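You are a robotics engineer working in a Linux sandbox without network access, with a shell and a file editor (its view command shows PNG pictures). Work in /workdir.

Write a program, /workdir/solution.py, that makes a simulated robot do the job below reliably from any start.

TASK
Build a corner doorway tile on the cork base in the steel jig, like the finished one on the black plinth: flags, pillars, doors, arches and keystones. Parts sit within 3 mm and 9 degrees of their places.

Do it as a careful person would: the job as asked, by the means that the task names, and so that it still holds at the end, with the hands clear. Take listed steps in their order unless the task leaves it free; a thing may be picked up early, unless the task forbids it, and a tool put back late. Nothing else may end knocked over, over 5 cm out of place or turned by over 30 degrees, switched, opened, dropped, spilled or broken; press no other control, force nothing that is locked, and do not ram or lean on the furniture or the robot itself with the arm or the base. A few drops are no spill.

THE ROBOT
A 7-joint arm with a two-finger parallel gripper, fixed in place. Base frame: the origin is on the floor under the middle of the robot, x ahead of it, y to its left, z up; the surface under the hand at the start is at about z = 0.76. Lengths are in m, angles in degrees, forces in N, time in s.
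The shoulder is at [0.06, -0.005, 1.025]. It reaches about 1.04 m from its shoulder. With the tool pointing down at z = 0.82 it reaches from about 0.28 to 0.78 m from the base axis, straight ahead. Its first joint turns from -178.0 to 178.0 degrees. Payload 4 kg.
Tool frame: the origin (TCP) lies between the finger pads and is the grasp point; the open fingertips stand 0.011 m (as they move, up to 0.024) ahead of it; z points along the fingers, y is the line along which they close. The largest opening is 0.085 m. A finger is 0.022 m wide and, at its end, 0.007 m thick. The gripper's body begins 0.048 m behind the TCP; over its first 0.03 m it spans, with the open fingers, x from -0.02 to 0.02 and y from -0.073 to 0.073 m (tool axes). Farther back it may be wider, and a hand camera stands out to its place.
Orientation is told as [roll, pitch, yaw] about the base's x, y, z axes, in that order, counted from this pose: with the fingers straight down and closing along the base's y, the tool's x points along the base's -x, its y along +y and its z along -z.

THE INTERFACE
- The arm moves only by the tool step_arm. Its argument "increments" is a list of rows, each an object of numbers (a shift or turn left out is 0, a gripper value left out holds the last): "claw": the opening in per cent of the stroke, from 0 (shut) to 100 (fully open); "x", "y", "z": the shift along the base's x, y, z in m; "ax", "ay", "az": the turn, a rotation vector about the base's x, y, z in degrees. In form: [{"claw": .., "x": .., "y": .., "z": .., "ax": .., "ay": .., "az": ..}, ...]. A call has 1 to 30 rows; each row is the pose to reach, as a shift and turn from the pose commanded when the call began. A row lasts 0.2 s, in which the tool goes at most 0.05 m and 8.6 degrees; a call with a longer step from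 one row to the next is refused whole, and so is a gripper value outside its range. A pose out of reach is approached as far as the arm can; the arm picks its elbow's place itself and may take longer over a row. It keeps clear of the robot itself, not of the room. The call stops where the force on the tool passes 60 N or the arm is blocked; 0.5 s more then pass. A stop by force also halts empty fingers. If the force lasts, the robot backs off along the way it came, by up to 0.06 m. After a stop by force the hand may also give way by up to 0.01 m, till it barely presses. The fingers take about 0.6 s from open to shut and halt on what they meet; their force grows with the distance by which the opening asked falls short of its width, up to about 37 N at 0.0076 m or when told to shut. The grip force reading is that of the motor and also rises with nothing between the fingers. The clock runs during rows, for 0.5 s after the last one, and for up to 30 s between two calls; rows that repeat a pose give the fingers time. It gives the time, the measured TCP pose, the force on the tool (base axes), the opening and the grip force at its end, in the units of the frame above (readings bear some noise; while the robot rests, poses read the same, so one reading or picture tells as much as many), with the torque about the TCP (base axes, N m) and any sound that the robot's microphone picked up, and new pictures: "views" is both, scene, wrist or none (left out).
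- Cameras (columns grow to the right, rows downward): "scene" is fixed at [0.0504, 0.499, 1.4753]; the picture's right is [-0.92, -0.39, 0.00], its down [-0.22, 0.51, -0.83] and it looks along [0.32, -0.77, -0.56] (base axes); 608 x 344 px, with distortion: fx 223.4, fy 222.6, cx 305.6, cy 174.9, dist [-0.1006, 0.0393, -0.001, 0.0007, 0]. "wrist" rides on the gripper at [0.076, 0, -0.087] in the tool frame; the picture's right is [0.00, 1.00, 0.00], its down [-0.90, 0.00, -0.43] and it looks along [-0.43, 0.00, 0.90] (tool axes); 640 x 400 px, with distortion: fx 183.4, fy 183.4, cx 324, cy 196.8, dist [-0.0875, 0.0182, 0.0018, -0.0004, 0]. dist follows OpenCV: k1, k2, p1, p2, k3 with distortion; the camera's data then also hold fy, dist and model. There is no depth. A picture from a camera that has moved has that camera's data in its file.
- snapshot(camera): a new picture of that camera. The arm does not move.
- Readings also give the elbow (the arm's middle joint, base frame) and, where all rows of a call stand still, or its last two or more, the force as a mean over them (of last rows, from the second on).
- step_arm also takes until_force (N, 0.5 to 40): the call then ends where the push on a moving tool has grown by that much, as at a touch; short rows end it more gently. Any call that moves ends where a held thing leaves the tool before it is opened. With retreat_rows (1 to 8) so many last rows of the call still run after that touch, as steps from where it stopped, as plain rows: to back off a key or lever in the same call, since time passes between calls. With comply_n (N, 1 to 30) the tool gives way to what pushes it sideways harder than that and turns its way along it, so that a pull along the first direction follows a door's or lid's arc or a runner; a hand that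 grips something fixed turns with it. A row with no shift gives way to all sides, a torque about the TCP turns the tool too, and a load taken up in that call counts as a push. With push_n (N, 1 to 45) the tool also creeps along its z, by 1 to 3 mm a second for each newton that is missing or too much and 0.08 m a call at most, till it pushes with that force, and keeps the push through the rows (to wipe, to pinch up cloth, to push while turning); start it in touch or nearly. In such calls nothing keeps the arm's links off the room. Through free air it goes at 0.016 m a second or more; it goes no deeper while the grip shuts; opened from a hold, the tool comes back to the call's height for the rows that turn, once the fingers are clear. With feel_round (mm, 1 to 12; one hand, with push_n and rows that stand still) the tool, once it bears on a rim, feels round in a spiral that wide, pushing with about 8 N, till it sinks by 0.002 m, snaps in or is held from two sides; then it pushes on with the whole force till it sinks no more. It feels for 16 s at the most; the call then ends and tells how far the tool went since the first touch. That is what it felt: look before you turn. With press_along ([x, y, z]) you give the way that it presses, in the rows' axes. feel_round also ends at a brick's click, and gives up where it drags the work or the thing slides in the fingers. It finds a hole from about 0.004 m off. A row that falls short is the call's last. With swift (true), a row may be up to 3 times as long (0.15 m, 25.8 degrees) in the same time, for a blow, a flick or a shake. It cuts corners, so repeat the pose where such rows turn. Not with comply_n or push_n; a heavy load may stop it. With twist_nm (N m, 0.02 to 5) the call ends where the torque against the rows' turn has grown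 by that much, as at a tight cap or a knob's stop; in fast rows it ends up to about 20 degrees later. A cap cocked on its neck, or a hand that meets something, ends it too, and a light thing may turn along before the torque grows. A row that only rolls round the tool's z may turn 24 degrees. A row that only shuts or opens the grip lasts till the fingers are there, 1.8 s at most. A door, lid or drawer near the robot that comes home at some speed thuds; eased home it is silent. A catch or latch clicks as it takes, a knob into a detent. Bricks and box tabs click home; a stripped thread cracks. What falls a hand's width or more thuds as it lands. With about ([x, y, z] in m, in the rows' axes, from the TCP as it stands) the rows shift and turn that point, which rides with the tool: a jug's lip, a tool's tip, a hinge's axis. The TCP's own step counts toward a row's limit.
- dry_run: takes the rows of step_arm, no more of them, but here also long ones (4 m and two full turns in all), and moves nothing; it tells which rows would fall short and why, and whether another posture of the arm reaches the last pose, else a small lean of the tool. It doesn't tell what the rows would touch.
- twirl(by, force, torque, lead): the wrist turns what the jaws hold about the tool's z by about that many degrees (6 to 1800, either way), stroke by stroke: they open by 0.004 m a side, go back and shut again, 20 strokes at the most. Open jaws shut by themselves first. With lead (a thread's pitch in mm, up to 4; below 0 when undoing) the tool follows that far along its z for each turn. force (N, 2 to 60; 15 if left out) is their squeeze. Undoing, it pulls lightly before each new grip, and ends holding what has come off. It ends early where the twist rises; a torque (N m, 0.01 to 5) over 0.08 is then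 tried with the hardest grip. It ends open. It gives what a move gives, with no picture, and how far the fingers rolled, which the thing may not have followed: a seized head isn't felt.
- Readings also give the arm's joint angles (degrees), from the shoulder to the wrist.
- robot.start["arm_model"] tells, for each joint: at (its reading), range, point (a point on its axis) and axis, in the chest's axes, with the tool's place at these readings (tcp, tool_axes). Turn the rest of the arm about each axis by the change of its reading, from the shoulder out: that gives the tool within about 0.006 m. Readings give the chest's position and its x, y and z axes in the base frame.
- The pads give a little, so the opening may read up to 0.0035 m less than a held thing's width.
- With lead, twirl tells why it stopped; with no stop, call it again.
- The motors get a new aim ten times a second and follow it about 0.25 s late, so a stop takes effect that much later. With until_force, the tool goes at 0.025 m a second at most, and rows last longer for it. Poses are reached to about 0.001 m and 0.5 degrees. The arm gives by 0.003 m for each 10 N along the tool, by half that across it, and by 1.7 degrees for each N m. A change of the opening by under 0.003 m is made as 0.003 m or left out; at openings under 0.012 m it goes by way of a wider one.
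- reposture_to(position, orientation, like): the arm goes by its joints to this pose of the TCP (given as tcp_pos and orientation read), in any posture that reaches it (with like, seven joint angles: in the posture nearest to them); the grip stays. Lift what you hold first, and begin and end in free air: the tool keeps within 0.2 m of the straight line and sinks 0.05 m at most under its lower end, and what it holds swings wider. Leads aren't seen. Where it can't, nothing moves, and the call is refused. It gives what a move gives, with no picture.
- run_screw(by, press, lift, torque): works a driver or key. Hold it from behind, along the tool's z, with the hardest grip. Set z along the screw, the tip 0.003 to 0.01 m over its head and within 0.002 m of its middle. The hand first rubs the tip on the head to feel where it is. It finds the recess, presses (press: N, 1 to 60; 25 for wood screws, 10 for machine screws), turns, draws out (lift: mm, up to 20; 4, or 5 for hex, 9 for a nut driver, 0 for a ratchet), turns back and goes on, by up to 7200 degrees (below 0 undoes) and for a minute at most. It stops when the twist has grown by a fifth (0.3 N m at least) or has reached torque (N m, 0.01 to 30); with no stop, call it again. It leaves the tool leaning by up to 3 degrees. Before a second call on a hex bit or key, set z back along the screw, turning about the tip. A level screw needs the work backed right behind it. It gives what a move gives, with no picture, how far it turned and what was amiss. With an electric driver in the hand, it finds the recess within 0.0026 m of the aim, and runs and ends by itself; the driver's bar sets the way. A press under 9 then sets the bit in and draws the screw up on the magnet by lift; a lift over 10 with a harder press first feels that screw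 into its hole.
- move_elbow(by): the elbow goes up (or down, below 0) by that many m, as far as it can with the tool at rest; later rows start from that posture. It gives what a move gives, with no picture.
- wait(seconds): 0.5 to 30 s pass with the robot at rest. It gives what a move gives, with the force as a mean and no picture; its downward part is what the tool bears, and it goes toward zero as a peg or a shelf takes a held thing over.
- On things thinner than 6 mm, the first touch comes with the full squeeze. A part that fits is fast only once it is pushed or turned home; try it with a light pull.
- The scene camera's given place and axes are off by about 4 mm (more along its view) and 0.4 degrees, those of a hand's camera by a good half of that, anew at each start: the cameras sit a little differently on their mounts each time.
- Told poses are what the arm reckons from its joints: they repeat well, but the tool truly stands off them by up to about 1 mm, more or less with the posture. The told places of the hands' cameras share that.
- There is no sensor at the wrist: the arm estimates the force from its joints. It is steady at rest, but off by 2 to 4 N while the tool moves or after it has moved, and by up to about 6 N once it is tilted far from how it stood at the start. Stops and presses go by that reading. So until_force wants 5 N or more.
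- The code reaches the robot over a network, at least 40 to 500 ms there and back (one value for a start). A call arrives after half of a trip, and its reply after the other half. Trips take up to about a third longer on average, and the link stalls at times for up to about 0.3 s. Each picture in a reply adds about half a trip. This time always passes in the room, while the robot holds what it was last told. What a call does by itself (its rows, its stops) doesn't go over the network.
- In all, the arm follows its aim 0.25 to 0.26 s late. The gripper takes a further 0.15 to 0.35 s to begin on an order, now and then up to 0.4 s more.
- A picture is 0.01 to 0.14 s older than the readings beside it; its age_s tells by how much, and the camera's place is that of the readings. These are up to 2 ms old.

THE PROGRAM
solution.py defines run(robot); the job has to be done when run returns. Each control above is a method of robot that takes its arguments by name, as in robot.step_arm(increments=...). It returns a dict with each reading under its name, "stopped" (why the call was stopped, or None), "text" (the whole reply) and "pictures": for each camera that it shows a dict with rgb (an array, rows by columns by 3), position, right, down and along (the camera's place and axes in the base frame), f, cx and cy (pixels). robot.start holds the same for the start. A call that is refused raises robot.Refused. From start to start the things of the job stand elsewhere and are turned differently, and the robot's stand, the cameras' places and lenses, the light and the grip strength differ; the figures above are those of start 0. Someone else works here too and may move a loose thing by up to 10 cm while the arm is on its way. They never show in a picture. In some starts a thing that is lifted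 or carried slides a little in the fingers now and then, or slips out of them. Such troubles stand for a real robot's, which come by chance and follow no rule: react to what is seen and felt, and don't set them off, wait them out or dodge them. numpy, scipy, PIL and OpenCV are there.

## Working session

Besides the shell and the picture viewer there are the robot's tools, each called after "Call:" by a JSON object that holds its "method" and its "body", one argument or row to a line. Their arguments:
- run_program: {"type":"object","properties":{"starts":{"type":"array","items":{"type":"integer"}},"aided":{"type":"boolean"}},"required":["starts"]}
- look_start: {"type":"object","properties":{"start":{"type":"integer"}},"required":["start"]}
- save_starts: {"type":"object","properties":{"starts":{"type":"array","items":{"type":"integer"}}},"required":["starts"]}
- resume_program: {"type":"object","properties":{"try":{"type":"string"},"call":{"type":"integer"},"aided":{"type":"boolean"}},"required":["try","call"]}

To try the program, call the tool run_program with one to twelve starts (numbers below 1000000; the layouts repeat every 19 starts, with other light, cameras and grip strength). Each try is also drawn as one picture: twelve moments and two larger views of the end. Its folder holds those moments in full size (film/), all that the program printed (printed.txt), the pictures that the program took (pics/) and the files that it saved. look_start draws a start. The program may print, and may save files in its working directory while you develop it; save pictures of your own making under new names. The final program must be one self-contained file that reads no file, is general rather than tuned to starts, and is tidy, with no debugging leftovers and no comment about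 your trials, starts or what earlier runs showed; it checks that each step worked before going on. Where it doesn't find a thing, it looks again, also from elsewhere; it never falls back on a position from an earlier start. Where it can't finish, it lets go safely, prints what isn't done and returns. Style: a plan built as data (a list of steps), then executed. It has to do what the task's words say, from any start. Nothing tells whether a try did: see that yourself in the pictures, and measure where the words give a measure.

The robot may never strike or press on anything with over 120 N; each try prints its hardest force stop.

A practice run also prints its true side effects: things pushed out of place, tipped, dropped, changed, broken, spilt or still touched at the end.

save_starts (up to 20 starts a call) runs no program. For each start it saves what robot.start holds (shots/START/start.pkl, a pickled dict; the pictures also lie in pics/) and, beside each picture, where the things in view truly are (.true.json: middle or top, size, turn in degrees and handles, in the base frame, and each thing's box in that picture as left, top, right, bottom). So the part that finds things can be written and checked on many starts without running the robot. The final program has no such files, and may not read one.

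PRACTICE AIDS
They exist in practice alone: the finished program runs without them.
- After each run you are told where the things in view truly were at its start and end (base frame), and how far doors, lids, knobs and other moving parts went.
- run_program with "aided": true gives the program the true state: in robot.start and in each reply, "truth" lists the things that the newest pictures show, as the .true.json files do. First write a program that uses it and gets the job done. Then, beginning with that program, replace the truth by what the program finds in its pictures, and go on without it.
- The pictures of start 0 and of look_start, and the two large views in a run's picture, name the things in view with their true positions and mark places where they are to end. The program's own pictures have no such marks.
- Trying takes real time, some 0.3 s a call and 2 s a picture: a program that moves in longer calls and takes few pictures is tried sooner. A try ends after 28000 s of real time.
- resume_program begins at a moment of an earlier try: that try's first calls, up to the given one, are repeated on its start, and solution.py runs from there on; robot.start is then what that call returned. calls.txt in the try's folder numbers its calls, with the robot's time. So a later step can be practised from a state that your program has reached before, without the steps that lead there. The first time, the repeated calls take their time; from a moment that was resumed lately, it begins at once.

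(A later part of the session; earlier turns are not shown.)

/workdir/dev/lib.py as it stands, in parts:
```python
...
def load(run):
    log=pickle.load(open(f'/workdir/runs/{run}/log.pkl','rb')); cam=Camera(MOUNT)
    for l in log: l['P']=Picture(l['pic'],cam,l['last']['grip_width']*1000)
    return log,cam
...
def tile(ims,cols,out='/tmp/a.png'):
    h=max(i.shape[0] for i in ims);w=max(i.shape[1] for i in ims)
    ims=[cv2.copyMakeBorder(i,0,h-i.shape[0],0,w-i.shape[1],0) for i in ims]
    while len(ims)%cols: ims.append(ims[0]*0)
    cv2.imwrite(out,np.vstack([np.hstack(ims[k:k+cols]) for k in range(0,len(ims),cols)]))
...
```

```bash
cd /workdir; cat src/c_vision.py; cat dev/motion.py
```

```text
# ---------------------------------------------------------------- pictures and model fitting

def blur(image, sigma):
    return cv2.GaussianBlur(image, (0, 0), sigma, borderType=cv2.BORDER_REPLICATE)


def grow(mask, by):
    return cv2.dilate(mask.astype(np.uint8), cv2.getStructuringElement(cv2.MORPH_ELLIPSE, (2 * by + 1,) * 2)) > 0


def features(colour):
    """Log brightness and warmth per brightness, each scaled to its usual scatter."""
    bright = colour[..., 0] + 0.25
    warm = colour[..., 1] / bright
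    return np.dstack([np.log(bright) / 0.09, warm / (1 + 2.5 * np.abs(warm)) / 0.025])


class Camera:
    """The hand camera: its told mount, the error of that mount, and its blur in pixels."""

    def __init__(self, mount):
        self.mount, self.error, self.blur = mount, np.zeros(6), 0.8


def told_pose(data):
    axes = np.column_stack([data['right'], data['down'], data['along']])
    return Pose(1000 * np.array(data['position']), Rotation.from_matrix(axes).as_matrix())


class Picture:
    def __init__(self, data, camera, opening):
        self.data, self.camera, self.told = data, camera, told_pose(data)
        self.tool = self.told @ camera.mount.inverse()
        rgb = data['rgb'].astype(np.float32)
        self.free = np.ones(rgb.shape[:2], np.uint8)
        for spans in hand_boxes(opening)[:7]:
            outline = cv2.convexHull(np.int32(self.project(self.tool.apply(box_points(spans, 12)))))
            cv2.fillConvexPoly(self.free, outline, 0)
        self.free = cv2.erode(self.free, np.ones((3, 3), np.uint8), borderValue=0)
        glare = (rgb.min(2) > 225) & (rgb.max(2) > 252)
        rgb /= self.mat_colour(rgb)
        bright = rgb.mean(2)
        self.colour = np.dstack([bright, np.where(glare, bright * STEEL[1] / STEEL[0], rgb[..., 0] - rgb[..., 2])])
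        self.tint = rgb[..., 1] - self.colour[..., 0]

    def mat_colour(self, rgb):
        pixels = blur(rgb, 1.5)[::3, ::3][self.free[::3, ::3] > 0] + 0.5
        coolness = pixels[:, 2] / pixels[:, 0]
        mat = np.median(pixels[coolness >= np.percentile(coolness, 75)], axis=0)
        for _ in range(3):
            ratio = pixels / mat
            bright = ratio.mean(1, keepdims=True)
            like = (np.abs(bright[:, 0] - 1) < 0.35) & (np.abs(ratio / bright - 1).max(1) < 0.05)
            if like.any():
                mat = np.median(pixels[like], axis=0)
        return mat

    @property
    def pose(self):
        return self.told @ Pose(self.camera.error[:3], Rotation.from_rotvec(self.camera.error[3:]).as_matrix())

    def project(self, points):
        """Pixel places of points; those far outside the view go to (-9, -9)."""
        q = self.pose.inverse().apply(points)
        z = np.maximum(q[..., 2], 1e-3)
        x, y = q[..., 0] / z, q[..., 1] / z
        k1, k2, p1, p2, k3 = self.data['dist']
        r = x * x + y * y
        g = 1 + r * (k1 + r * (k2 + r * k3))
        u = self.data['cx'] + self.data['f'] * (x * g + 2 * p1 * x * y + p2 * (r + 2 * x * x))
        v = self.data['cy'] + self.data['fy'] * (y * g + p1 * (r + 2 * y * y) + 2 * p2 * x * y)
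        return np.clip(np.stack([u, v], -1), -3000, 3000).astype(np.float32)

    def sample(self, image, pixels, how=cv2.INTER_LINEAR):
        return cv2.remap(image, pixels, None, how)

    def shows(self, points):
        """The share of these points that lies in the picture and clear of the hand."""
        return self.sample(self.free, self.project(points[None]), cv2.INTER_NEAREST).mean()


Layer = namedtuple('Layer', 'near colour side')


class Crop:
    """A picture resampled as if its camera looked straight at a point, with the known things drawn to match."""

    def __init__(self, picture, centre, radius, step, others=()):
        eye = picture.pose
        along = unit(centre - eye.p)
        right = unit(np.cross(eye.R[:, 1], along))
        self.frame = Pose(eye.p, np.column_stack([right, np.cross(along, right), along]))
        depth = length(centre - eye.p)
        self.step, self.focal = step, depth / step
        self.half = int(radius / math.sqrt(max(0.3, 1 - (radius / depth) ** 2)) / step) + 1
        self.slopes = np.arange(-self.half, self.half + 1, dtype=np.float32) / np.float32(self.focal)
        self.rays = np.stack(np.broadcast_arrays(self.slopes, self.slopes[:, None], np.float32(1)), -1)
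        pixels = picture.project(self.frame.apply(self.rays * depth))
        zoom = math.sqrt(abs(np.linalg.det(pixels[self.half:, self.half:][[0, 1], [1, 0]] - pixels[self.half, self.half])))
        smoothing = max(0.01, 0.45 * math.sqrt(max(0, zoom ** 2 - 1)))
        self.blur = math.hypot(picture.camera.blur, smoothing) / zoom
        self.seen = np.maximum(picture.sample(blur(picture.colour, smoothing) if smoothing > 0.3 else picture.colour, pixels), np.float32([0, -9]))
        self.valid = picture.sample(picture.free, pixels, cv2.INTER_NEAREST) > 0
        size = self.valid.shape
        layer = Layer(np.zeros(size, np.float32), np.full(size + (2,), MAT, np.float32), np.zeros(size, int))
        self.behind = self.draw(layer, others)

    def project(self, points):
        q = self.frame.inverse().apply(points)
        return q[..., :2] / np.maximum(q[..., 2:], 1.0) * self.focal + self.half

    def draw(self, base, bodies):
        """Cast the crop's rays at bodies, over what is drawn already; near is the inverse depth."""
        near, colour, side = base.near.copy(), base.colour.copy(), base.side.copy()
        for body in bodies:
            shape, pose = body.shape, self.frame.inverse() @ body.pose
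            middle = pose.apply(shape.centre)
            if length(middle[:2]) - 1.5 * shape.radius > 1.42 * self.slopes[-1] * middle[2]:
                continue
            normals = shape.planes[:, :3] @ pose.R.T
            offsets = normals @ pose.p - shape.planes[:, 3]
            planes = np.float32(normals / np.where(offsets == 0, 1e-6, offsets)[:, None])
            face = np.full(near.shape, -1)
            for corners, own in shape.pieces:
                q = pose.apply(corners)
                outline = q[:, :2] / np.maximum(q[:, 2:], 1.0) * self.focal + self.half
                (x0, y0), (x1, y1) = np.maximum(outline.min(0), 0).astype(int), np.maximum(outline.max(0) + 1, 0).astype(int)
                front, (a, b, c) = offsets[own] < 0, planes[own].T[..., None, None]
                hits = a * self.slopes[x0:x1] + (b * self.slopes[y0:y1, None] + c)
                if hits.size and front.any():
                    entries = hits[front]
                    entry = entries.min(0)
                    met = entry > np.maximum(hits[~front].max(0), near[y0:y1, x0:x1])
                    near[y0:y1, x0:x1][met] = entry[met]
                    face[y0:y1, x0:x1][met] = own.start + np.flatnonzero(front)[entries[:, met].argmin(0)]
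            met = face >= 0
            faces = face[met]
            points = pose.inverse().apply(self.rays[met] / near[met][:, None])
            height = np.maximum(points @ body.pose.R[2] + body.pose.p[2] - TABLE, 0)
            aside = 1 - (shape.planes[:, :3] @ body.pose.R[2])[faces]
            shade = np.maximum(0.25, 1 - aside * (0.34 + 0.25 * np.exp(-height / 7)))
            colour[met] = shape.colour_at(points, faces) * shade[:, None]
            side[met] = side.max() + 1 + shape.side_of[faces]
        return Layer(near, colour, side)

    def expected(self, layer, softness=0.0):
        """The layer as this camera would show it, each side lit as brightly as it is seen."""
        sides, weight, prior = layer.side.ravel(), self.valid.ravel(), 12 / self.step ** 2
        gains = ((np.bincount(sides, weight * self.seen[..., 0].ravel()) + prior)
                 / (np.bincount(sides, weight * blur(layer.colour[..., 0], self.blur).ravel()) + prior))
        lit = layer.colour * np.float32(np.clip(gains, 0.5, 1.6))[layer.side][..., None]
        return features(blur(lit, math.hypot(self.blur, softness / self.step)))

    def misfit(self, expected, softness=0.0):
        """Seen minus expected, with most of the broad shading taken out."""
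        seen = blur(self.seen, softness / self.step) if softness else self.seen
        rest = (features(seen) - expected) * self.valid[..., None]
        return (rest - np.float32([0.85, 0.4]) * blur(rest, 3.5 / self.step)) * self.valid[..., None]

    def pull(self, bodies, about, softness):
        """Normal equations for the twist about a point that makes bodies fit this crop better."""
        layer = self.draw(self.behind, bodies)
        own = layer.near > self.behind.near
        zone = grow(own, math.ceil((1.0 + 1.5 * softness) / self.step)) & self.valid
        zone &= cv2.dilate(layer.near * own, np.ones((2 * math.ceil((1.0 + 1.5 * softness) / self.step) + 1,) * 2)) > 0.97 * layer.near
        if not zone.any():
            return np.zeros((6, 6)), np.zeros(6)
        expected = self.expected(layer, softness)
        rest = self.misfit(expected, softness)[zone]
        size = 2 * math.ceil((1.0 + 1.5 * softness) / self.step) + 1
        near = np.where(own, layer.near, cv2.dilate(layer.near * own, np.ones((size, size))))[zone]
        gx, gy = (cv2.Sobel(expected, -1, *order, ksize=1, scale=0.5)[zone] for order in ((1, 0), (0, 1)))
        rays = self.rays[zone]
        shift = np.stack([-gx, -gy, gx * rays[:, :1] + gy * rays[:, 1:2]], -1) * (self.focal * near)[:, None, None] @ self.frame.R.T
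        arms = self.frame.apply(rays / near[:, None]) - about
        slope = np.concatenate([shift, np.cross(arms[:, None], shift)], -1).reshape(-1, 6)
        weighted = slope.T * (self.step ** 2 / (1 + (rest.ravel() / 2) ** 2))
        return weighted @ slope, weighted @ rest.ravel()

    def costs(self, bodies):
        """The misfit round the bodies without them and with them."""
        layer = self.draw(self.behind, bodies)
        zone = grow(layer.near > self.behind.near, math.ceil(3 / self.step)) & self.valid
        return np.array([np.log1p((self.misfit(self.expected(drawn))[zone] / 2) ** 2).sum()
                         for drawn in (self.behind, layer)]) * self.step ** 2


ON_TABLE = np.eye(6)[:, [0, 1, 5]]
ANY_WAY = np.eye(6)
Fit = namedtuple('Fit', 'bodies gain quality')


def fit(bodies, crops, freedom, softnesses):
    """Move bodies, as one, to where they best explain the crops.

    gain is the misfit that they take away, quality its share of all the misfit round them."""
    lever = np.array([1, 1, 1] + [bodies[0].shape.radius] * 3)
    for softness in softnesses:
        about = bodies[0].centre
        H, b = map(sum, zip(*(crop.pull(bodies, about, softness) for crop in crops)))
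        twist = freedom @ np.linalg.solve(freedom.T @ (H + np.diag(2.0 * lever ** 2)) @ freedom, freedom.T @ b) * 1.3
        twist /= max(1, length(twist * lever) / (1 + 2 * softness))
        bodies = [body.at(body.pose.twisted(twist, about)) for body in bodies]
    without, within = sum(crop.costs(bodies) for crop in crops)
    return Fit(bodies, without - within, (without - within) / (without + 1))


def calibrate(camera, jig, pictures):
    """Find the error of the camera's mount, its blur and the jig's place together."""
    prior = np.diag([1 / 2.0 ** 2] * 3 + [1 / 0.004 ** 2] * 3 + [0] * 3) * 400
    for step, softness in [(2.0, 4), (2.0, 3), (2.0, 2), (2.0, 2), (1.5, 1), (1.0, 1), (1.0, 0), (0.7, 0), (0.7, 0), (0.7, 0)]:
        H, b = prior.copy(), -prior @ np.r_[camera.error, 0, 0, 0]
        for picture in pictures:
            own_H, own_b = Crop(picture, jig.centre, 95, step).pull([jig], jig.centre, softness)
            eye, arm = picture.pose, jig.centre - picture.pose.p
            effect = np.c_[-np.block([[eye.R, np.cross(eye.R.T, arm).T], [np.zeros((3, 3)), eye.R]]), ON_TABLE]
            H, b = H + effect.T @ own_H @ effect, b + effect.T @ own_b
        change = np.linalg.solve(H, b) * 1.2
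        camera.error = camera.error + change[:6]
        jig = jig.at(jig.pose.twisted(ON_TABLE @ change[6:], jig.centre))
        if softness == 0 and step == 1.0:
            misfits = {}
            for camera.blur in np.arange(0.5, 1.9, 0.15):
                misfits[camera.blur] = sum(Crop(picture, jig.centre, 95, 1.0).costs([jig])[1] for picture in pictures[:2])
            camera.blur = min(misfits, key=misfits.get)
    return jig
import numpy as np, cv2, pickle, math, time
from scipy.spatial.transform import Rotation

DOWN = np.diag([-1.0, 1.0, -1.0])
SHOULDER = np.array([60.0, 0.0, 1025.0])
UPPER_ARM, FOREARM, WRIST = 420.8, 314.3, 309.5
UP = np.array([0, 0, 1.0])
TABLE = 760.0

def turn(vector):
    return Rotation.from_rotvec(vector, degrees=True).as_matrix()

def rz(angle):
    return turn([0, 0, angle])

def ry(angle):
    return turn([0, angle, 0])

def turn_between(a, b):
    return Rotation.from_matrix(b @ a.T).as_rotvec(degrees=True)

def heading(v):
    return math.degrees(math.atan2(v[1], v[0]))

def wrap(a, period=360.0):
    return (a + period / 2) % period - period / 2

def facing(yaw, tilt=0.0):
    """Fingers down, the camera's side towards the heading yaw."""
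    return rz(yaw + 180) @ DOWN @ ry(-tilt)

def posture(p, R):
    w = p - WRIST * R[:, 2] - SHOULDER
    q4 = math.acos(np.clip((w @ w - UPPER_ARM ** 2 - FOREARM ** 2) / (2 * UPPER_ARM * FOREARM), -1, 1))
    q2 = math.atan2(math.hypot(w[0], w[1]), w[2]) - math.atan2(FOREARM * math.sin(q4), UPPER_ARM + FOREARM * math.cos(q4))
    q1, q2, q4 = heading(w), math.degrees(q2), math.degrees(q4)
    m = ry(-q2 - q4) @ rz(-q1) @ R @ rz(180)
    return np.array([q1, q2, 0, q4, -heading(m[:, 2]), math.degrees(math.acos(np.clip(m[2, 2], -1, 1))), -heading([-m[2, 0], m[2, 1]])])

def attitude(q):
    return rz(q[0]) @ ry(q[1] + q[3]) @ rz(-q[4]) @ ry(q[5]) @ rz(180 - q[6])

def reachable(p, R):
    q = posture(p, R)
    return 14 < q[3] < 138 and abs(q[4]) < 95 and 22 < q[5] < 112 and abs(q[6]) < 166

class Arm:
    def __init__(s, robot):
        s.robot = robot; s.log = []; s.note(robot.start)
    def note(s, r):
        s.reply = r
        s.p = 1000 * np.array(r['tcp_pos'], float); s.R = Rotation.from_euler('xyz', r['orientation'], degrees=True).as_matrix() @ DOWN
        return r
    def way(s, start, stops, pace):
        way = [start]
        for p, R in stops:
            p0, R0 = way[-1]; q0, q1 = posture(p0, R0), posture(p, R)
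            n = max(1, math.ceil(np.linalg.norm(p - p0) / pace))
            while True:
                leg = [(p0 + (p - p0) * k / n, attitude(q0 + (q1 - q0) * k / n)) for k in range(n + 1)]
                if all(np.linalg.norm(turn_between(a[1], b[1])) <= 7.5 for a, b in zip(leg, leg[1:])): break
                n += 1
            way += leg[1:]
        return way[1:]
    def move(s, *stops, pace=40, opening=None, **options):
        way = s.way((s.p, s.R), stops, pace)
        while way:
            part, way = way[:30], way[30:]
            rows = [dict(zip(('x', 'y', 'z', 'ax', 'ay', 'az'), map(float, np.r_[(p - s.p) / 1000, turn_between(s.R, R)]))) for p, R in part]
            if opening is not None: rows[0]['claw'] = float(min(100, opening / 0.85))
            s.note(s.robot.step_arm(increments=rows, **options))
            if s.reply['stopped'] or np.linalg.norm(s.p - part[-1][0]) > 6 or np.linalg.norm(turn_between(s.R, part[-1][1])) > 1:
                print('short', s.reply['stopped'], (s.p - part[-1][0]).round(1), turn_between(s.R, part[-1][1]).round(1), s.reply['joint angles']); return False
        return True
    def tidy(s, p=None, R=None):
        p, R = (s.p, s.R) if p is None else (p, R)
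        s.note(s.robot.reposture_to(position=(p / 1000).tolist(), orientation=Rotation.from_matrix(R @ DOWN).as_euler('xyz', degrees=True).tolist(), like=posture(p, R).tolist()))
    def grip(s, opening):
        return s.note(s.robot.step_arm(increments=[{'claw': float(min(100, opening / 0.85))}]))
    def snap(s, tag='', **more):
        r = s.robot.snapshot(camera='wrist')
        s.log.append(dict(tag=tag, pic=r['pictures']['wrist'], truth=r.get('truth'), last={k: v for k, v in s.reply.items() if k not in ('pictures', 'truth')}, **more))
        return r
    def save(s, name='log.pkl'):
        pickle.dump(s.log, open(name, 'wb'))
```

```bash
cd /workdir; cat dev/lib.py dev/collect.py dev/learn.py dev/ex9.py
```

```text
import glob, pickle, time, os, sys
for f in sorted(glob.glob('/workdir/src/[a-c]_*.py')): exec(compile(open(f).read(), f, 'exec'))
cv2.setNumThreads(1)
np.set_printoptions(precision=2, suppress=True, linewidth=200)
KIND={'holed floor flag':'holed flag','plain floor flag':'plain flag','corner pillar':'pillar','door jamb':'jamb','plank door':'door','stone arch':'arch','ochre keystone':'keystone','steel tile jig':'jig','slotted parts holder':'holder'}
DOWN = np.diag([-1.0, 1.0, -1.0])
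def tool_of(r): return Pose(1000*np.array(r['tcp_pos']), Rotation.from_euler('xyz', r['orientation'], degrees=True).as_matrix() @ DOWN)
_a=np.radians(25.5)
MOUNT=Pose(np.array([76.,0,-87]),np.column_stack([[0,1,0],[-np.cos(_a),0,-np.sin(_a)],[-np.sin(_a),0,np.cos(_a)]]))
def body_of(t): return Body(KIND[t['name']], level_pose(t['centre'][0]*1000,t['centre'][1]*1000,t['foot_top_z'][0]*1000,t['yaw']))
def load(run):
    log=pickle.load(open(f'/workdir/runs/{run}/log.pkl','rb')); cam=Camera(MOUNT)
    for l in log: l['P']=Picture(l['pic'],cam,l['last']['grip_width']*1000)
    return log,cam
def show(crop,bodies,scale=3):
    layer=crop.draw(crop.behind,bodies); e=crop.expected(layer); r=crop.misfit(e); s=features(crop.seen)
    def col(f):
        y=np.exp(f[...,0]*.09)-.25; w=f[...,1]*.025; w=w/np.maximum(.1,1-2.5*np.abs(w))*(y+.25)-.14*y
        return np.clip(np.dstack([y-w*.6,y+w*.1,y+w*.5])*95,0,255).astype(np.uint8)
    rr=np.clip(128+np.dstack([r[...,0]-r[...,1],r[...,0],r[...,0]+r[...,1]])*22,0,255).astype(np.uint8)
    return cv2.resize(np.hstack([col(s)*crop.valid[...,None],col(e),rr]),None,fx=scale,fy=scale,interpolation=cv2.INTER_NEAREST)
def tile(ims,cols,out='/tmp/a.png'):
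    h=max(i.shape[0] for i in ims);w=max(i.shape[1] for i in ims)
    ims=[cv2.copyMakeBorder(i,0,h-i.shape[0],0,w-i.shape[1],0) for i in ims]
    while len(ims)%cols: ims.append(ims[0]*0)
    cv2.imwrite(out,np.vstack([np.hstack(ims[k:k+cols]) for k in range(0,len(ims),cols)]))
RUNS=['011_start100','011_start102','011_start105']+[f'012_start{k}' for k in (101,106,107,112,114,115)]
exec(open('/workdir/dev/lib.py').read())
OBS=[]
for run in RUNS:
    log,cam=load(run)
    T={(t['name'],tuple(t['centre'])):t for l in log for t in l['truth'] if t['name'] in KIND}
    B=[body_of(t) for t in T.values()]; j0=[b for b in B if b.kind=='jig'][0]
    jig=calibrate(cam,j0,[l['P'] for l in log if l['tag'].startswith('calib')])
    B=[b.at(b.pose.shifted(jig.pose.p-j0.pose.p)) for b in B]
    for k,b in enumerate(B):
        if b.kind=='jig': continue
        for l in log:
            p=l['P']; d=length(p.pose.p-b.centre)
            mine='thing' in l and length(np.array(l['thing']['centre'])*1000-b.centre)<8
            if (mine or d<(262 if b.kind!='holder' else 275)) and p.shows(b.corners)>.8 and angle_between(p.pose.p-b.centre,UP)<62:
                c=Crop(p,b.centre,b.shape.radius+9,.6,[o for o in B if o is not b])
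                OBS.append(dict(run=run,k=k,kind=b.kind,crop=c,truth=b.pose,pose=b.pose,tag=l['tag'] if mine else 'other',d=d,blur=cam.blur,tool=p.tool))
    print(run,len(OBS),flush=True)
for o in OBS: o['crop'].behind=Layer(o['crop'].behind.near,o['crop'].behind.colour,o['crop'].behind.side.astype(np.int16))
for kind in {o['kind'] for o in OBS}: pickle.dump([o for o in OBS if o['kind']==kind],open(f'/workdir/data/obs_{kind}.pkl','wb'))
import collections; print(collections.Counter(o['kind'] for o in OBS))
exec(open('/workdir/dev/lib.py').read())
def initial(sh):
    beyond=sh.skin@sh.planes[:,:3].T+sh.planes[:,3]
    k=np.argmin([beyond[:,own].max(-1) for _,own in sh.pieces],axis=0)
    return sh.colours[[sh.pieces[i][1].start for i in k]].copy()
def update(kind,OBS,col,smooth=0.0):
    sh=SHAPES[kind]; tree=cKDTree(sh.skin); n=len(sh.skin); acc=np.zeros((5,n))
    for o in OBS:
        if o.get('q',1)<o.get('qmin',0): continue
        c=o['crop']; b=Body(kind,o['pose']); L=c.draw(c.behind,[b]); own=(L.near>c.behind.near)&c.valid
        if own.sum()<30: continue
        sides,w,pr=L.side.ravel(),c.valid.ravel(),12/c.step**2
        g=np.clip((np.bincount(sides,w*c.seen[...,0].ravel())+pr)/(np.bincount(sides,w*blur(L.colour[...,0],c.blur).ravel())+pr),.5,1.6)
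        G=np.float32(g)[L.side]; pred=blur(L.colour*G[...,None],c.blur)
        P=c.frame.apply(c.rays[own]/L.near[own][:,None]); pts=b.pose.inverse().apply(P)
        dist,idx=tree.query(pts,k=3); k=np.exp(-dist**2/.35)+1e-9; k/=k.sum(1,keepdims=True)
        ry_=np.clip(np.log((c.seen[...,0]+.15)/(pred[...,0]+.15)),-.6,.6)[own]+.25*np.log(G[own])
        rw=np.clip(c.seen[...,1]/(c.seen[...,0]+.1)-pred[...,1]/(pred[...,0]+.1),-.5,.5)[own]
        W=1/(c.blur*c.step)**3*o.get('w',1)
        for j,v in enumerate((np.ones(len(pts)),ry_,rw)): acc[j]+=W*np.bincount(idx.ravel(),(k*v[:,None]).ravel(),n)
    w0=np.percentile(acc[0][acc[0]>0],60)*.04
    y=col[:,0]*np.exp(acc[1]/(acc[0]+w0)); r=col[:,1]/col[:,0]+acc[2]/(acc[0]+w0)
    d,nb=tree.query(sh.skin,k=9); kk=np.exp(-d**2/1.2); kk/=kk.sum(1,keepdims=True)
    y=np.clip(np.exp((1-smooth)*np.log(y)+smooth*(np.log(y)[nb]*kk).sum(1)),.25,2.7); r=np.clip(.7*r+.3*(r[nb]*kk).sum(1),0.08,1.0)
    return np.c_[y,y*r].astype(np.float32),acc[0]/w0
def refit(kind,OBS,soft):
    for o in OBS:
        f=fit([Body(kind,o['pose'])],[o['crop']],ON_TABLE,soft); o['pose']=f.bodies[0].pose; o['q']=f.quality
    m=np.median([o['q'] for o in OBS])
    for o in OBS: o['qmin']=m-.2
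def offsets(OBS):
    return np.array([np.r_[(o['truth'].inverse()@o['pose']).p[:2],turn_between(o['truth'].R,o['pose'].R)[2]] for o in OBS])
def pin(kind,OBS,apply=True):
    A=[];b=[];e=offsets(OBS)
    for o,v in zip(OBS,e):
        d=o['truth'].inverse().apply(o['crop'].frame.p)-SHAPES[kind].centre; A+=[[1,0,d[0]/d[2]],[0,1,d[1]/d[2]]]; b+=list(v[:2])
    A,b=np.array(A),np.array(b); w=np.repeat([o['tool'].R[2,2]<-.99 for o in OBS],2)*1.0; w0=w.copy()
    for _ in range(5):
        x=np.linalg.lstsq(A*w[:,None],b*w,rcond=None)[0]; w=w0/np.sqrt(1+((b-A@x)/.7)**2)
    r=(b-A@x).reshape(-1,2); yaw=np.median(e[:,2]); v=w0[::2]>0
    if apply:
        for o,d,a in zip(OBS,r,e[:,2]): o['pose']=o['truth']@level_pose(*d,0,a-yaw)
    return 'off',x[:2],round(yaw,2),'radial',round(x[2],2),'sd',1.48*np.median(np.abs(r[v]),0),round(1.48*np.median(np.abs(e[v,2]-yaw)),2)
def faces(kind,scale=5):
    sh=SHAPES[kind]; ims=[]; pat=sh.pattern
    grid=sh.low+sh.pitch/2*np.moveaxis(np.indices(pat.shape[:3]),0,-1); ins=sh.outside_by(grid)<.3
    for ax,sg in ((2,-1),(2,1),(0,-1),(1,-1),(0,1),(1,1)):
        v,m=np.moveaxis(pat,ax,0)[::sg],np.moveaxis(ins,ax,0)[::sg]; im=np.take_along_axis(v,m.argmax(0)[None,...,None],0)[0]*m.any(0)[...,None]
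        y,w=im[...,0].T[::-1],im[...,1].T[::-1]; w=w-.14*y
        ims.append(cv2.copyMakeBorder(cv2.resize(np.clip(np.dstack([y-w*.6,y+w*.1,y+w*.5])*95,0,255).astype(np.uint8),None,fx=scale/2,fy=scale/2,interpolation=cv2.INTER_CUBIC),3,3,3,3,0))
    h=max(i.shape[0] for i in ims); return np.hstack([cv2.copyMakeBorder(i,0,h-i.shape[0],0,0,0) for i in ims])
if __name__=='__main__':
  for kind in sys.argv[1:]:
    OBS=pickle.load(open(f'/workdir/data/obs_{kind}.pkl','rb')); sh=SHAPES[kind]; col=initial(sh); sh.paint(col)
    for it in range(7):
        if kind not in ('door','keystone','holder'): col,w=update(kind,OBS,col,.12); sh.paint(col)
        else: w=None
        if it in (0,2,4,6):
            refit(kind,OBS,[1,.5,0] if it==0 else [0,0,0])
            print(kind,it,'q',np.percentile([o['q'] for o in OBS],[5,50,95]),*pin(kind,OBS),flush=True)
            if w is None: break
    pickle.dump((sh.skin,col,w),open(f'/workdir/data/tex_{kind}.pkl','wb')); pickle.dump([o['pose'] for o in OBS],open(f'/workdir/data/poses_{kind}.pkl','wb'))
    cv2.imwrite(f'/tmp/tex_{kind}.png',faces(kind))
PARTS=('holed floor flag','plain floor flag','corner pillar','door jamb','plank door','stone arch','ochre keystone')
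def run(robot):
    a = Arm(robot)
    try: work(a, robot)
    finally: a.save()
def work(a, robot):
    T = list(robot.start['truth'])
    az = heading(a.p - SHOULDER)
    a.tidy(SHOULDER * [1, 1, 0] + rz(az) @ [450, 0, 1050], facing(az)); print(a.reply['joint angles'], posture(a.p, a.R).round(1))
    r = a.snap('overview'); T += r['truth']
    seen = {}
    def add(ts):
        for t in ts: seen[t['name'], tuple(t['centre'])] = t
    add(T)
    c = np.mean([t['centre'] for t in T if t['name'] in PARTS], 0) * 1000; az = heading(c - SHOULDER)
    a.move((c * [1, 1, 0] + rz(az) @ [-76, 0, 930], facing(az))); T += a.snap('middle')['truth']; add(T)
    jig = [t for t in T if t['name'] == 'steel tile jig'][0]
    J = np.array(jig['centre']) * 1000; az = heading(J - SHOULDER)
    for roll, off, z in [(0, (-76, 0), 980), (45, (-10, 0), 900), (135, (-10, 0), 900), (90, (-76, 60), 950), (-90, (-76, 60), 950), (-135, (-10, 0), 900), (-45, (-10, 0), 900), (0, (-76, 0), 900)]:
        p = J * [1, 1, 0] + rz(az + roll) @ [*off, z]
        if reachable(p, facing(az + roll)):
            a.move((p, facing(az + roll))); add(a.snap(f'calib {roll}')['truth'])
    yaw = jig['yaw'] + 90
    xs = [-270, -140, -10, 120, 250, 380]
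    for x, y in [(x, -100) for x in xs] + [(x, 90) for x in xs[::-1]]:
        p = J * [1, 1, 0] + rz(jig['yaw']) @ [x, y - 76, 925]
        while not reachable(p, facing(yaw)):
            d = (p - SHOULDER) * [1, 1, 0]; p = p + d / np.linalg.norm(d) * (10 if np.linalg.norm(d) < 400 else -10)
        a.move((p, facing(yaw))); add(a.snap(f'survey {x} {y}')['truth'])
    parts = sorted([t for t in seen.values() if t['name'] in PARTS], key=lambda t: heading(np.array(t['centre']) * 1000 - SHOULDER))
    tall = [np.array(t['centre']) * 1000 for t in seen.values() if 'sample' in t['name']]
    print(len(parts))
    rng = np.random.default_rng(int(abs(J[0] + a.p[1] * 10)))
    done = set(); high = lambda p: p * [1, 1, 0] + [0, 0, 905]
    for t in parts:
        c = np.array(t['centre']) * 1000; az = heading(c - SHOULDER)
        def ok(p, R): return reachable(p, R) and reachable(p * [1, 1, 0] + [0, 0, 905], R) and all(np.linalg.norm((p + R[:, 0] * k - s)[:2]) > 150 or p[2] > 895 for s in tall for k in (0, 76))
        for yaw in sorted([t['yaw'] + k * 90 for k in range(4)], key=lambda y: abs(wrap(y - az)) + rng.uniform(0, 150)):
            R = facing(yaw); p = c * [1, 1, 0] + rz(yaw) @ [-70, 0, 862]; q = c * [1, 1, 0] + [0, 0, 856]
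            if ok(p, R) and ok(q, R):
                high = lambda p: p * [1, 1, 0] + [0, 0, 905]
                a.move((high(a.p), a.R), (high(p), R), (high(p), R), (p, R), opening=55); a.snap('above', thing=t)
                a.move((q, R)); a.snap('pre', thing=t)
                break
        else: print('skipped', t['name'])
        if t['name'] in done or np.linalg.norm((c - SHOULDER)[:2]) > 640 or min([np.linalg.norm((c - s)[:2]) for s in tall] + [999]) < 290: continue
        done.add(t['name'])
        a.move((high(a.p), a.R))
        for yaw in sorted([t['yaw'] + k * 90 for k in range(4)], key=lambda y: wrap(y - az)):
            for tilt in (40, 30, 20):
                R = facing(yaw, tilt); cam = c * [1, 1, 0] + rz(yaw) @ [85, 0, 0]
                p = cam - R @ [76, 0, -87]; p[2] = 858
                if reachable(p, R) and reachable(high(p), R):
                    a.move((high(a.p), a.R), (high(p), R), (high(p), R), (p, R), opening=60); a.snap('side', thing=t); break
        a.move((high(a.p), a.R)); a.move((high(c), facing(az)))
        if abs(a.reply['joint angles'][2]) > 30: print('tidy', a.reply['joint angles']); a.tidy()
    print(a.reply['joint angles'])
```

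```bash
cd /workdir; cat dev/base.py dev/ex7.py; cat dev/ex8.py | head -70; ls runs/012_start112 runs/012_start112/pics | head -30; ls shots | head -30
```

```text
import numpy as np, cv2, pickle, math, time
from scipy.spatial.transform import Rotation as Rot

DOWN = np.diag([-1.0, 1.0, -1.0])
SHOULDER = np.array([0.06, 0.0, 1.025])

def rotv(v):
    return Rot.from_rotvec(v, degrees=True).as_matrix()

def rz(deg):
    return rotv([0, 0, deg])

def wrap(a, period=360.0):
    return (a + period / 2) % period - period / 2

def azimuth(p):
    return math.degrees(math.atan2(p[1] - SHOULDER[1], p[0] - SHOULDER[0]))

def tool(yaw, tilt=0.0):
    return rz(yaw) @ DOWN @ rotv([0, -tilt, 0])

def polar(p, R):
    axis = np.cross([0, 0, -1.0], R[:, 2]); s = np.linalg.norm(axis)
    lean = axis / s * math.degrees(math.atan2(s, -R[2, 2])) if s > 1e-9 else np.zeros(3)
    flat = rotv(-lean) @ R @ DOWN
    az = azimuth(p)
    roll = wrap(math.degrees(math.atan2(flat[1, 0], flat[0, 0])) - az - 180)
    return np.r_[az, np.hypot(*(p - SHOULDER)[:2]), p[2], roll, rz(-az) @ lean]

def unpolar(c):
    return SHOULDER * [1, 1, 0] + rz(c[0]) @ [c[1], 0, c[2]], rz(c[0]) @ rotv(c[4:]) @ rz(c[3] + 180) @ DOWN

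def turn_between(A, B):
    return Rot.from_matrix(B @ A.T).as_rotvec(degrees=True)

class Arm:
    def __init__(s, robot):
        s.r = robot; s.log = []; s.take(robot.start)
    def take(s, r):
        s.last = r
        s.p = np.array(r['tcp_pos'], float); s.R = Rot.from_euler('xyz', r['orientation'], degrees=True).as_matrix() @ DOWN
        return r
    def follow(s, way, claw=None, **kw):
        while way:
            part, way = way[:20], way[20:]
            rows = []
            for q, R in part:
                row = dict(zip(('x', 'y', 'z', 'ax', 'ay', 'az'), map(float, np.r_[q - s.p, turn_between(s.R, R)])))
                if claw is not None: row['claw'] = float(claw)
                rows.append(row)
            s.take(s.r.step_arm(increments=rows, **kw))
            if s.last['stopped']: break
        return s.last
    def go(s, p, R=None, step=0.04, **kw):
        p = np.array(p, float); R = s.R if R is None else R
        a, b = polar(s.p, s.R), polar(p, R)
        n = 1
        while True:
            way = [unpolar(a + (b - a) * k / n) for k in range(n + 1)]
            if all(np.linalg.norm(v[0] - u[0]) <= step and np.linalg.norm(turn_between(u[1], v[1])) <= 7.5 for u, v in zip(way, way[1:])): break
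            n += 1
        return s.follow(way[1:], **kw)
    def grip(s, claw, n=1):
        return s.take(s.r.step_arm(increments=[{'claw': float(claw)}] * n))
    def snap(s, tag=''):
        r = s.r.snapshot(camera='wrist')
        s.log.append(dict(tag=tag, pic=r['pictures']['wrist'], truth=r.get('truth'), last={k: v for k, v in s.last.items() if k not in ('pictures',)}))
        return r
    def save(s, name='log.pkl'):
        pickle.dump(s.log, open(name, 'wb'))

def tcp_for_camera(cam, R):
    return np.array(cam) - R @ [0.076, 0, -0.087]
TABLE = 0.76
def tip_ahead(width):
    return 0.011 + math.sqrt(0.05715**2 - (width / 2 - 0.005)**2) - 0.0431 - 0.001

CORK = 0.772
PLAN = [('plain floor flag', 19, -19, 0, 0, (0, 90), 37, 1.5, (0, 0)),
        ('holed floor flag', 19, 19, 0, -90, (0,), 37, 1.5, (-8, 0)),
        ('holed floor flag', -19, -19, 0, 90, (90,), 37, 1.5, (0, 8)),
        ('holed floor flag', -19, 19, 0, 0, (0,), 37, 4.0, (-8, 0)),
        ('corner pillar', -28.5, 28.5, 9, 0, (0, 90), 19, 45, (0, 0)),
        ('door jamb', 28.5, 28.5, 9, 0, (0,), 19, 22, (0, 0)),
        ('door jamb', -28.5, -28.5, 9, -90, (0,), 19, 22, (0, 0)),
        ('plank door', 0, 28.5, 9, 0, (0,), 6, 34, (0, 0)),
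        ('plank door', -28.5, 0, 9, -90, (0,), 6, 34, (0, 0)),
        ('stone arch', 8, 28.5, 57, 0, (0,), 19, 8, (8, 0)),
        ('stone arch', -28.5, -8, 57, -90, (0,), 19, 8, (8, 0)),
        ('ochre keystone', 0, 28.5, 73, 0, (0,), 21, 4, (0, 0)),
        ('ochre keystone', -28.5, 0, 73, -90, (0,), 21, 4, (0, 0))]

def run(robot):
    a = Arm(robot)
    T = list(robot.start['truth'])
    c = np.mean([t['centre'] for t in T if t['name'] in [p[0] for p in PLAN]], 0)
    R = tool(azimuth(c) + 180)
    a.go([a.p[0], a.p[1], 1.0]); a.go(np.r_[c[:2] * 0.9, 0.98], R); a.snap()
    jig = [t for t in a.log[-1]['truth'] + T if t['name'] == 'steel tile jig'][0]
    J = np.array(jig['centre'][:2] + [CORK]); jy = jig['yaw']
    print('jig', J, jy)
    def fine(p, R, tol=0.0005):
        for k in range(3):
            a.go(p, R)
            if np.linalg.norm((a.p - p)[:2]) < tol or a.last['stopped']: break
    def near(name, p, src=None):
        c = [t for t in (src or a.log[-1]['truth']) if t['name'] == name]
        if c: return min(c, key=lambda t: np.linalg.norm(np.array(t['centre']) - p))
    state = {}
    take = a.take
    def spy(r):
        take(r)
        if 'sound' in r: print('      sound', r['sound'], a.last['time_s'])
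        if state.get('name'):
            t = near(state['name'], a.p, r.get('truth'))
            if t:
                rel = a.R.T @ (np.array(t['centre']) - a.p) * 1000
                if 'rel' in state and (np.linalg.norm(rel - state['rel']) > 1.7 or abs(t['tilt'] - state['tilt']) > 2):
                    print('      EVENT', state['phase'], r['time_s'], 'held', round(r['time_s'] - state['t0'], 1), (rel - state['rel']).round(0), t['centre'], t['yaw'], t['tilt'], r['grip_width'], r['stopped'], r['tcp_pos'])
                state.update(rel=rel, tilt=t['tilt'])
        return r
    a.take = spy
    for name, x, y, z, yaw, axes, w, tip, gx in PLAN:
        t = [t for t in T if t['name'] == name][0]; T.remove(t)
        c = np.array(t['centre']); goal = J + rz(jy) @ [x, y, z] / 1000; gy = jy + yaw
        if np.hypot(c[0] - .06, c[1]) > 0.715: print(name, 'too far'); continue
        opts = [g + k for g in axes for k in (0, 180)]
        g = min(opts, key=lambda g: max(abs(wrap(t['yaw'] + g - azimuth(c) - 180)), abs(wrap(gy + g - azimuth(goal) - 180))))
        R = tool(t['yaw'] + g)
        a.go([a.p[0], a.p[1], 0.89]); a.go([c[0], c[1], 0.89], R, claw=(w + 14) / 0.85)
        a.snap(name + ' above'); t = near(name, c)
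        if np.linalg.norm(c - t['centre']) > 0.002: print('      MOVED', c, t['centre'], t['yaw'], t['tilt'])
        c = np.array(t['centre']); R = tool(t['yaw'] + g)
        off = np.array([gx[0] / 1000, gx[1] / 1000, tip / 1000 + tip_ahead(w / 1000)])
        p = np.r_[c[:2], t['foot_top_z'][0]] + rz(t['yaw']) @ off
        a.go(p * [1, 1, 0] + [0, 0, 0.89], R); a.go(p + [0, 0, 0.02], R); fine(p, R)
        state.clear(); state.update(name=name, phase='grip', t0=a.last['time_s'])
        a.grip(0)
        print(name, a.last['grip_width'], a.last['gripper_force'], end=' ')
        off = rz(-t['yaw']) @ (a.p - np.r_[c[:2], t['foot_top_z'][0]]); off[1 if g % 180 == 0 else 0] = 0
        hz = 0.862 + off[2]
        state['phase'] = 'lift'; a.go([a.p[0], a.p[1], hz], R)
        q = goal + rz(gy) @ off; R2 = tool(gy + g)
        state['phase'] = 'carry'; a.go([q[0], q[1], hz], R2)
        if a.last['grip_width'] < w / 1000 - 0.003:
            a.snap('lost'); print('LOST', [(t['centre'], t['yaw'], t['tilt']) for t in a.log[-1]['truth'] if t['name'] == name]); state.clear(); a.grip(50); continue
        lift = {'plain floor flag': 0.008, 'holed floor flag': 0.024, 'corner pillar': 0.015, 'door jamb': 0.015, 'plank door': 0.079, 'stone arch': 0.031, 'ochre keystone': 0.016}[name]
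        state['phase'] = 'hover'; fine(q + [0, 0, lift], R2)
        state['phase'] = 'insert'
        a.go([a.p[0], a.p[1], q[2] - 0.003], step=0.005, until_force=6)
        print('down', (R2.T @ (a.p - q) * 1000).round(1), end=' ')
        if a.p[2] > q[2] + (0.006 if tip == 4.0 and 'flag' in name else 0.0015):
            t0 = a.last['time_s']
            a.take(robot.step_arm(increments=[{}] * 2, push_n=8, feel_round=1.5))
            print('feel', (R2.T @ (a.p - q) * 1000).round(1), round(a.last['time_s'] - t0, 1), end=' ')
        nm = state.pop('name'); 
        a.grip((w + 8) / 0.85)
        a.go(a.p + [0, 0, 0.04])
        t = near(name, goal + [0, 0, 0.01], a.last['truth']); print('->', (rz(-jy) @ (np.array(t['centre'][:2] + t['foot_top_z'][:1]) - goal) * 1000).round(0), wrap(t['yaw'] - gy), t['tilt'])
    a.go([a.p[0], a.p[1], 0.95])
TABLE = 0.76
def tip_ahead(width):
    return 0.011 + math.sqrt(0.05715**2 - (width / 2 - 0.005)**2) - 0.0431 - 0.001

def run(robot):
    a = Arm(robot)
    T = list(robot.start['truth'])
    spot = np.array([0.47, -0.40, TABLE])
    def truth(name, p):
        c = [t for t in a.last.get('truth') or a.log[-1]['truth'] if t['name'] == name]
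        return min(c, key=lambda t: np.linalg.norm(np.array(t['centre']) - p))
    def upright_posture():
        j = a.last['joint angles']
        if abs(j[2]) > 25:
            a.take(robot.move_elbow(by=0.3)); print('   elbow', j, a.last['joint angles'])
    def looks(name, c, Rp, tag):
        az = azimuth(c)
        for k, (roll, off) in enumerate(((0, 0.0), (0, 0.07))):
            R = tool(az + 180 + roll); p = tcp_for_camera(c, R) + R[:, 0] * off; p[2] = 0.85 if k == 0 else 0.86
            a.go([a.p[0], a.p[1], 0.90]); a.go([p[0], p[1], 0.90], R); upright_posture(); a.go(p, R)
            r = a.snap(f'{name} {tag}'); a.last['truth'] = r['truth']; t = truth(name, c)
            a.log[-1].update(centre=t['centre'], Rp=Rp.copy())
        print('   now', t['centre'], t['yaw'], t['tilt'], t['foot_top_z'], 'expected', c.round(3))
        return t
    def flip(name, t, Rp, size, axis, spot):
        c = np.array(t['centre']); size = np.array(size) / 1000
        ext = lambda R, d: float(np.abs(R.T @ d) @ size) / 2
        y = Rp[:, axis]; best = None
        for s in (1, -1):
            yaw = math.degrees(math.atan2(s * y[1], s * y[0])) - 90
            if name in sign and sign[name] != s: continue
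            if best is None or abs(wrap(yaw - azimuth(c) - 180)) < abs(wrap(best - azimuth(c) - 180)): best = yaw; ss = s
        sign[name] = ss
        R1 = tool(best, 35); w = size[axis]
        R2 = tool(azimuth(spot) + 180, -55)
        Rn = R2 @ R1.T @ Rp
        d_new = Rp @ (Rn.T @ [0, 0, 1.0])
        h_old, h_new = ext(Rp, np.array([0, 0, 1.0])), ext(Rp, d_new)
        tip = c + np.array([0, 0, 0.008 - h_old]) + d_new * (max(0.0105, h_new - 0.008) - h_new)
        p = tip - R1[:, 2] * tip_ahead(w)
        a.go([a.p[0], a.p[1], 0.90]); a.go([p[0], p[1], 0.89], R1, claw=min(100, (w + 0.012) / 0.00085)); a.go(p + [0, 0, 0.03], R1); a.go(p, R1, step=0.01, until_force=8)
        print('   pick', ((a.p - p) * 1000).round(1), turn_between(R1, a.R).round(1), a.last['joint angles'], a.last['stopped'])
        a.grip(0); print('   grip', a.last['grip_width'])
        rel = R1.T @ (c - a.p)
        a.go([a.p[0], a.p[1], 0.89], R1)
        cn = spot + [0, 0, h_new]; q = cn - R2 @ rel
        a.go([q[0], q[1], 0.89], R2); a.go(q + [0, 0, 0.01], R2); a.go(q - [0, 0, 0.003], R2, step=0.005, until_force=6)
        print('   put', ((a.p - q) * 1000).round(1), turn_between(R2, a.R).round(1), a.last['joint angles'], a.last['grip_width'])
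        a.grip(min(100, (w + 0.012) / 0.00085)); a.go(a.p - R2[:, 2] * 0.02 + [0, 0, 0.03])
        return Rn, cn
    sign = {}
    r = robot.dry_run(increments=[dict(x=0.1), dict(x=0.5), dict(x=0.1, az=90)]); print(r)
    try:
        for name, k, size, axis, n, spot in [('door jamb', 0, (19, 19, 56), 1, 4, (0.421, -0.369)), ('corner pillar', 0, (19, 19, 76), 1, 3, (0.33, -0.30)), ('holed floor flag', 1, (37, 37, 9), 1, 2, (0.40, -0.25)),
                                    ('plain floor flag', 0, (37, 37, 9), 1, 2, (0.46, -0.18)), ('stone arch', 0, (60, 19, 28), 0, 3, (0.56, -0.10)), ('ochre keystone', 0, (17, 21, 17), 1, 3, (0.591, -0.175))]:
            t = [t for t in T if t['name'] == name][k]; Rp = rz(t['yaw']); print(name)
            a.go([a.p[0], a.p[1], 0.92]); a.go(np.r_[t['centre'][:2], 0.92], tool(azimuth(t['centre']) + 180)); a.snap('find')
            for i in range(n):
                Rp, c = flip(name, t, Rp, size, axis, np.r_[spot, TABLE])
                t = looks(name, c, Rp, f'up {Rp[2].round()}')
    finally:
        a.save()
runs/012_start112:
calls.txt
film
film.png
log.pkl
pics
printed.txt
solution.py

runs/012_start112/pics:
000_scene.json
000_scene.png
000_wrist.json
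000_wrist.png
003_wrist.json
003_wrist.png
005_wrist.json
005_wrist.png
008_wrist.json
008_wrist.png
010_wrist.json
010_wrist.png
013_wrist.json
013_wrist.png
015_wrist.json
015_wrist.png
018_wrist.json
018_wrist.png
020_wrist.json
020_wrist.png
0
1
10
11
12
13
14
15
16
17
18
2
3
4
5
6
7
8
9
```

View /workdir/start0/pics/000_wrist.png

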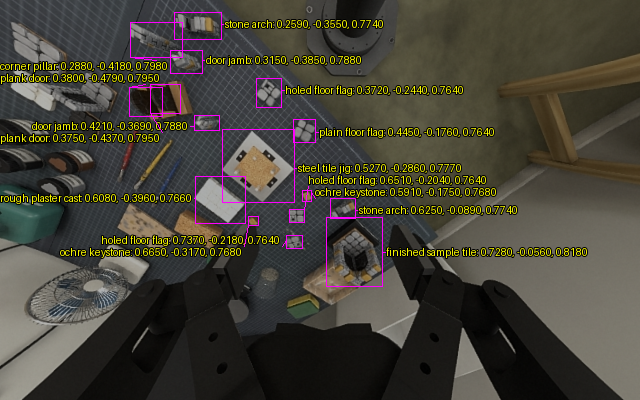

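```bash
cd /workdir; cat > /tmp/v.py <<'E'
exec(open('/workdir/dev/lib.py').read())
ims=[cv2.imread(f'/tmp/tex_{k}.png') for k in ('plain flag','holed flag','pillar','jamb','arch')]
tile(ims,1,'/tmp/a.png')
log=pickle.load(open('/workdir/runs/012_start112/log.pkl','rb'))
print([l['tag'] for l in log])
ims=[l['pic']['rgb'][...,::-1] for l in log if l['tag'] in('overview','calib 0') or l['tag'].startswith('survey')]
tile([ims[i] for i in (0,1,4,6,9,11)],2,'/tmp/b.png')
E
python3 /tmp/v.py
```

```text
['overview', 'middle', 'calib 0', 'calib 45', 'calib 135', 'calib 90', 'calib -90', 'calib -135', 'calib -45', 'calib 0', 'survey -270 -100', 'survey -140 -100', 'survey -10 -100', 'survey 120 -100', 'survey 250 -100', 'survey 380 -100', 'survey 380 90', 'survey 250 90', 'survey 120 90', 'survey -10 90', 'survey -140 90', 'survey -270 90', 'above', 'pre', 'side', 'side', 'side', 'above', 'pre', 'side', 'side', 'side', 'above', 'pre', 'side', 'side', 'side', 'above', 'pre', 'above', 'pre', 'above', 'pre', 'side', 'side', 'side', 'side', 'above', 'pre', 'above', 'pre', 'above', 'pre', 'above', 'pre']
```

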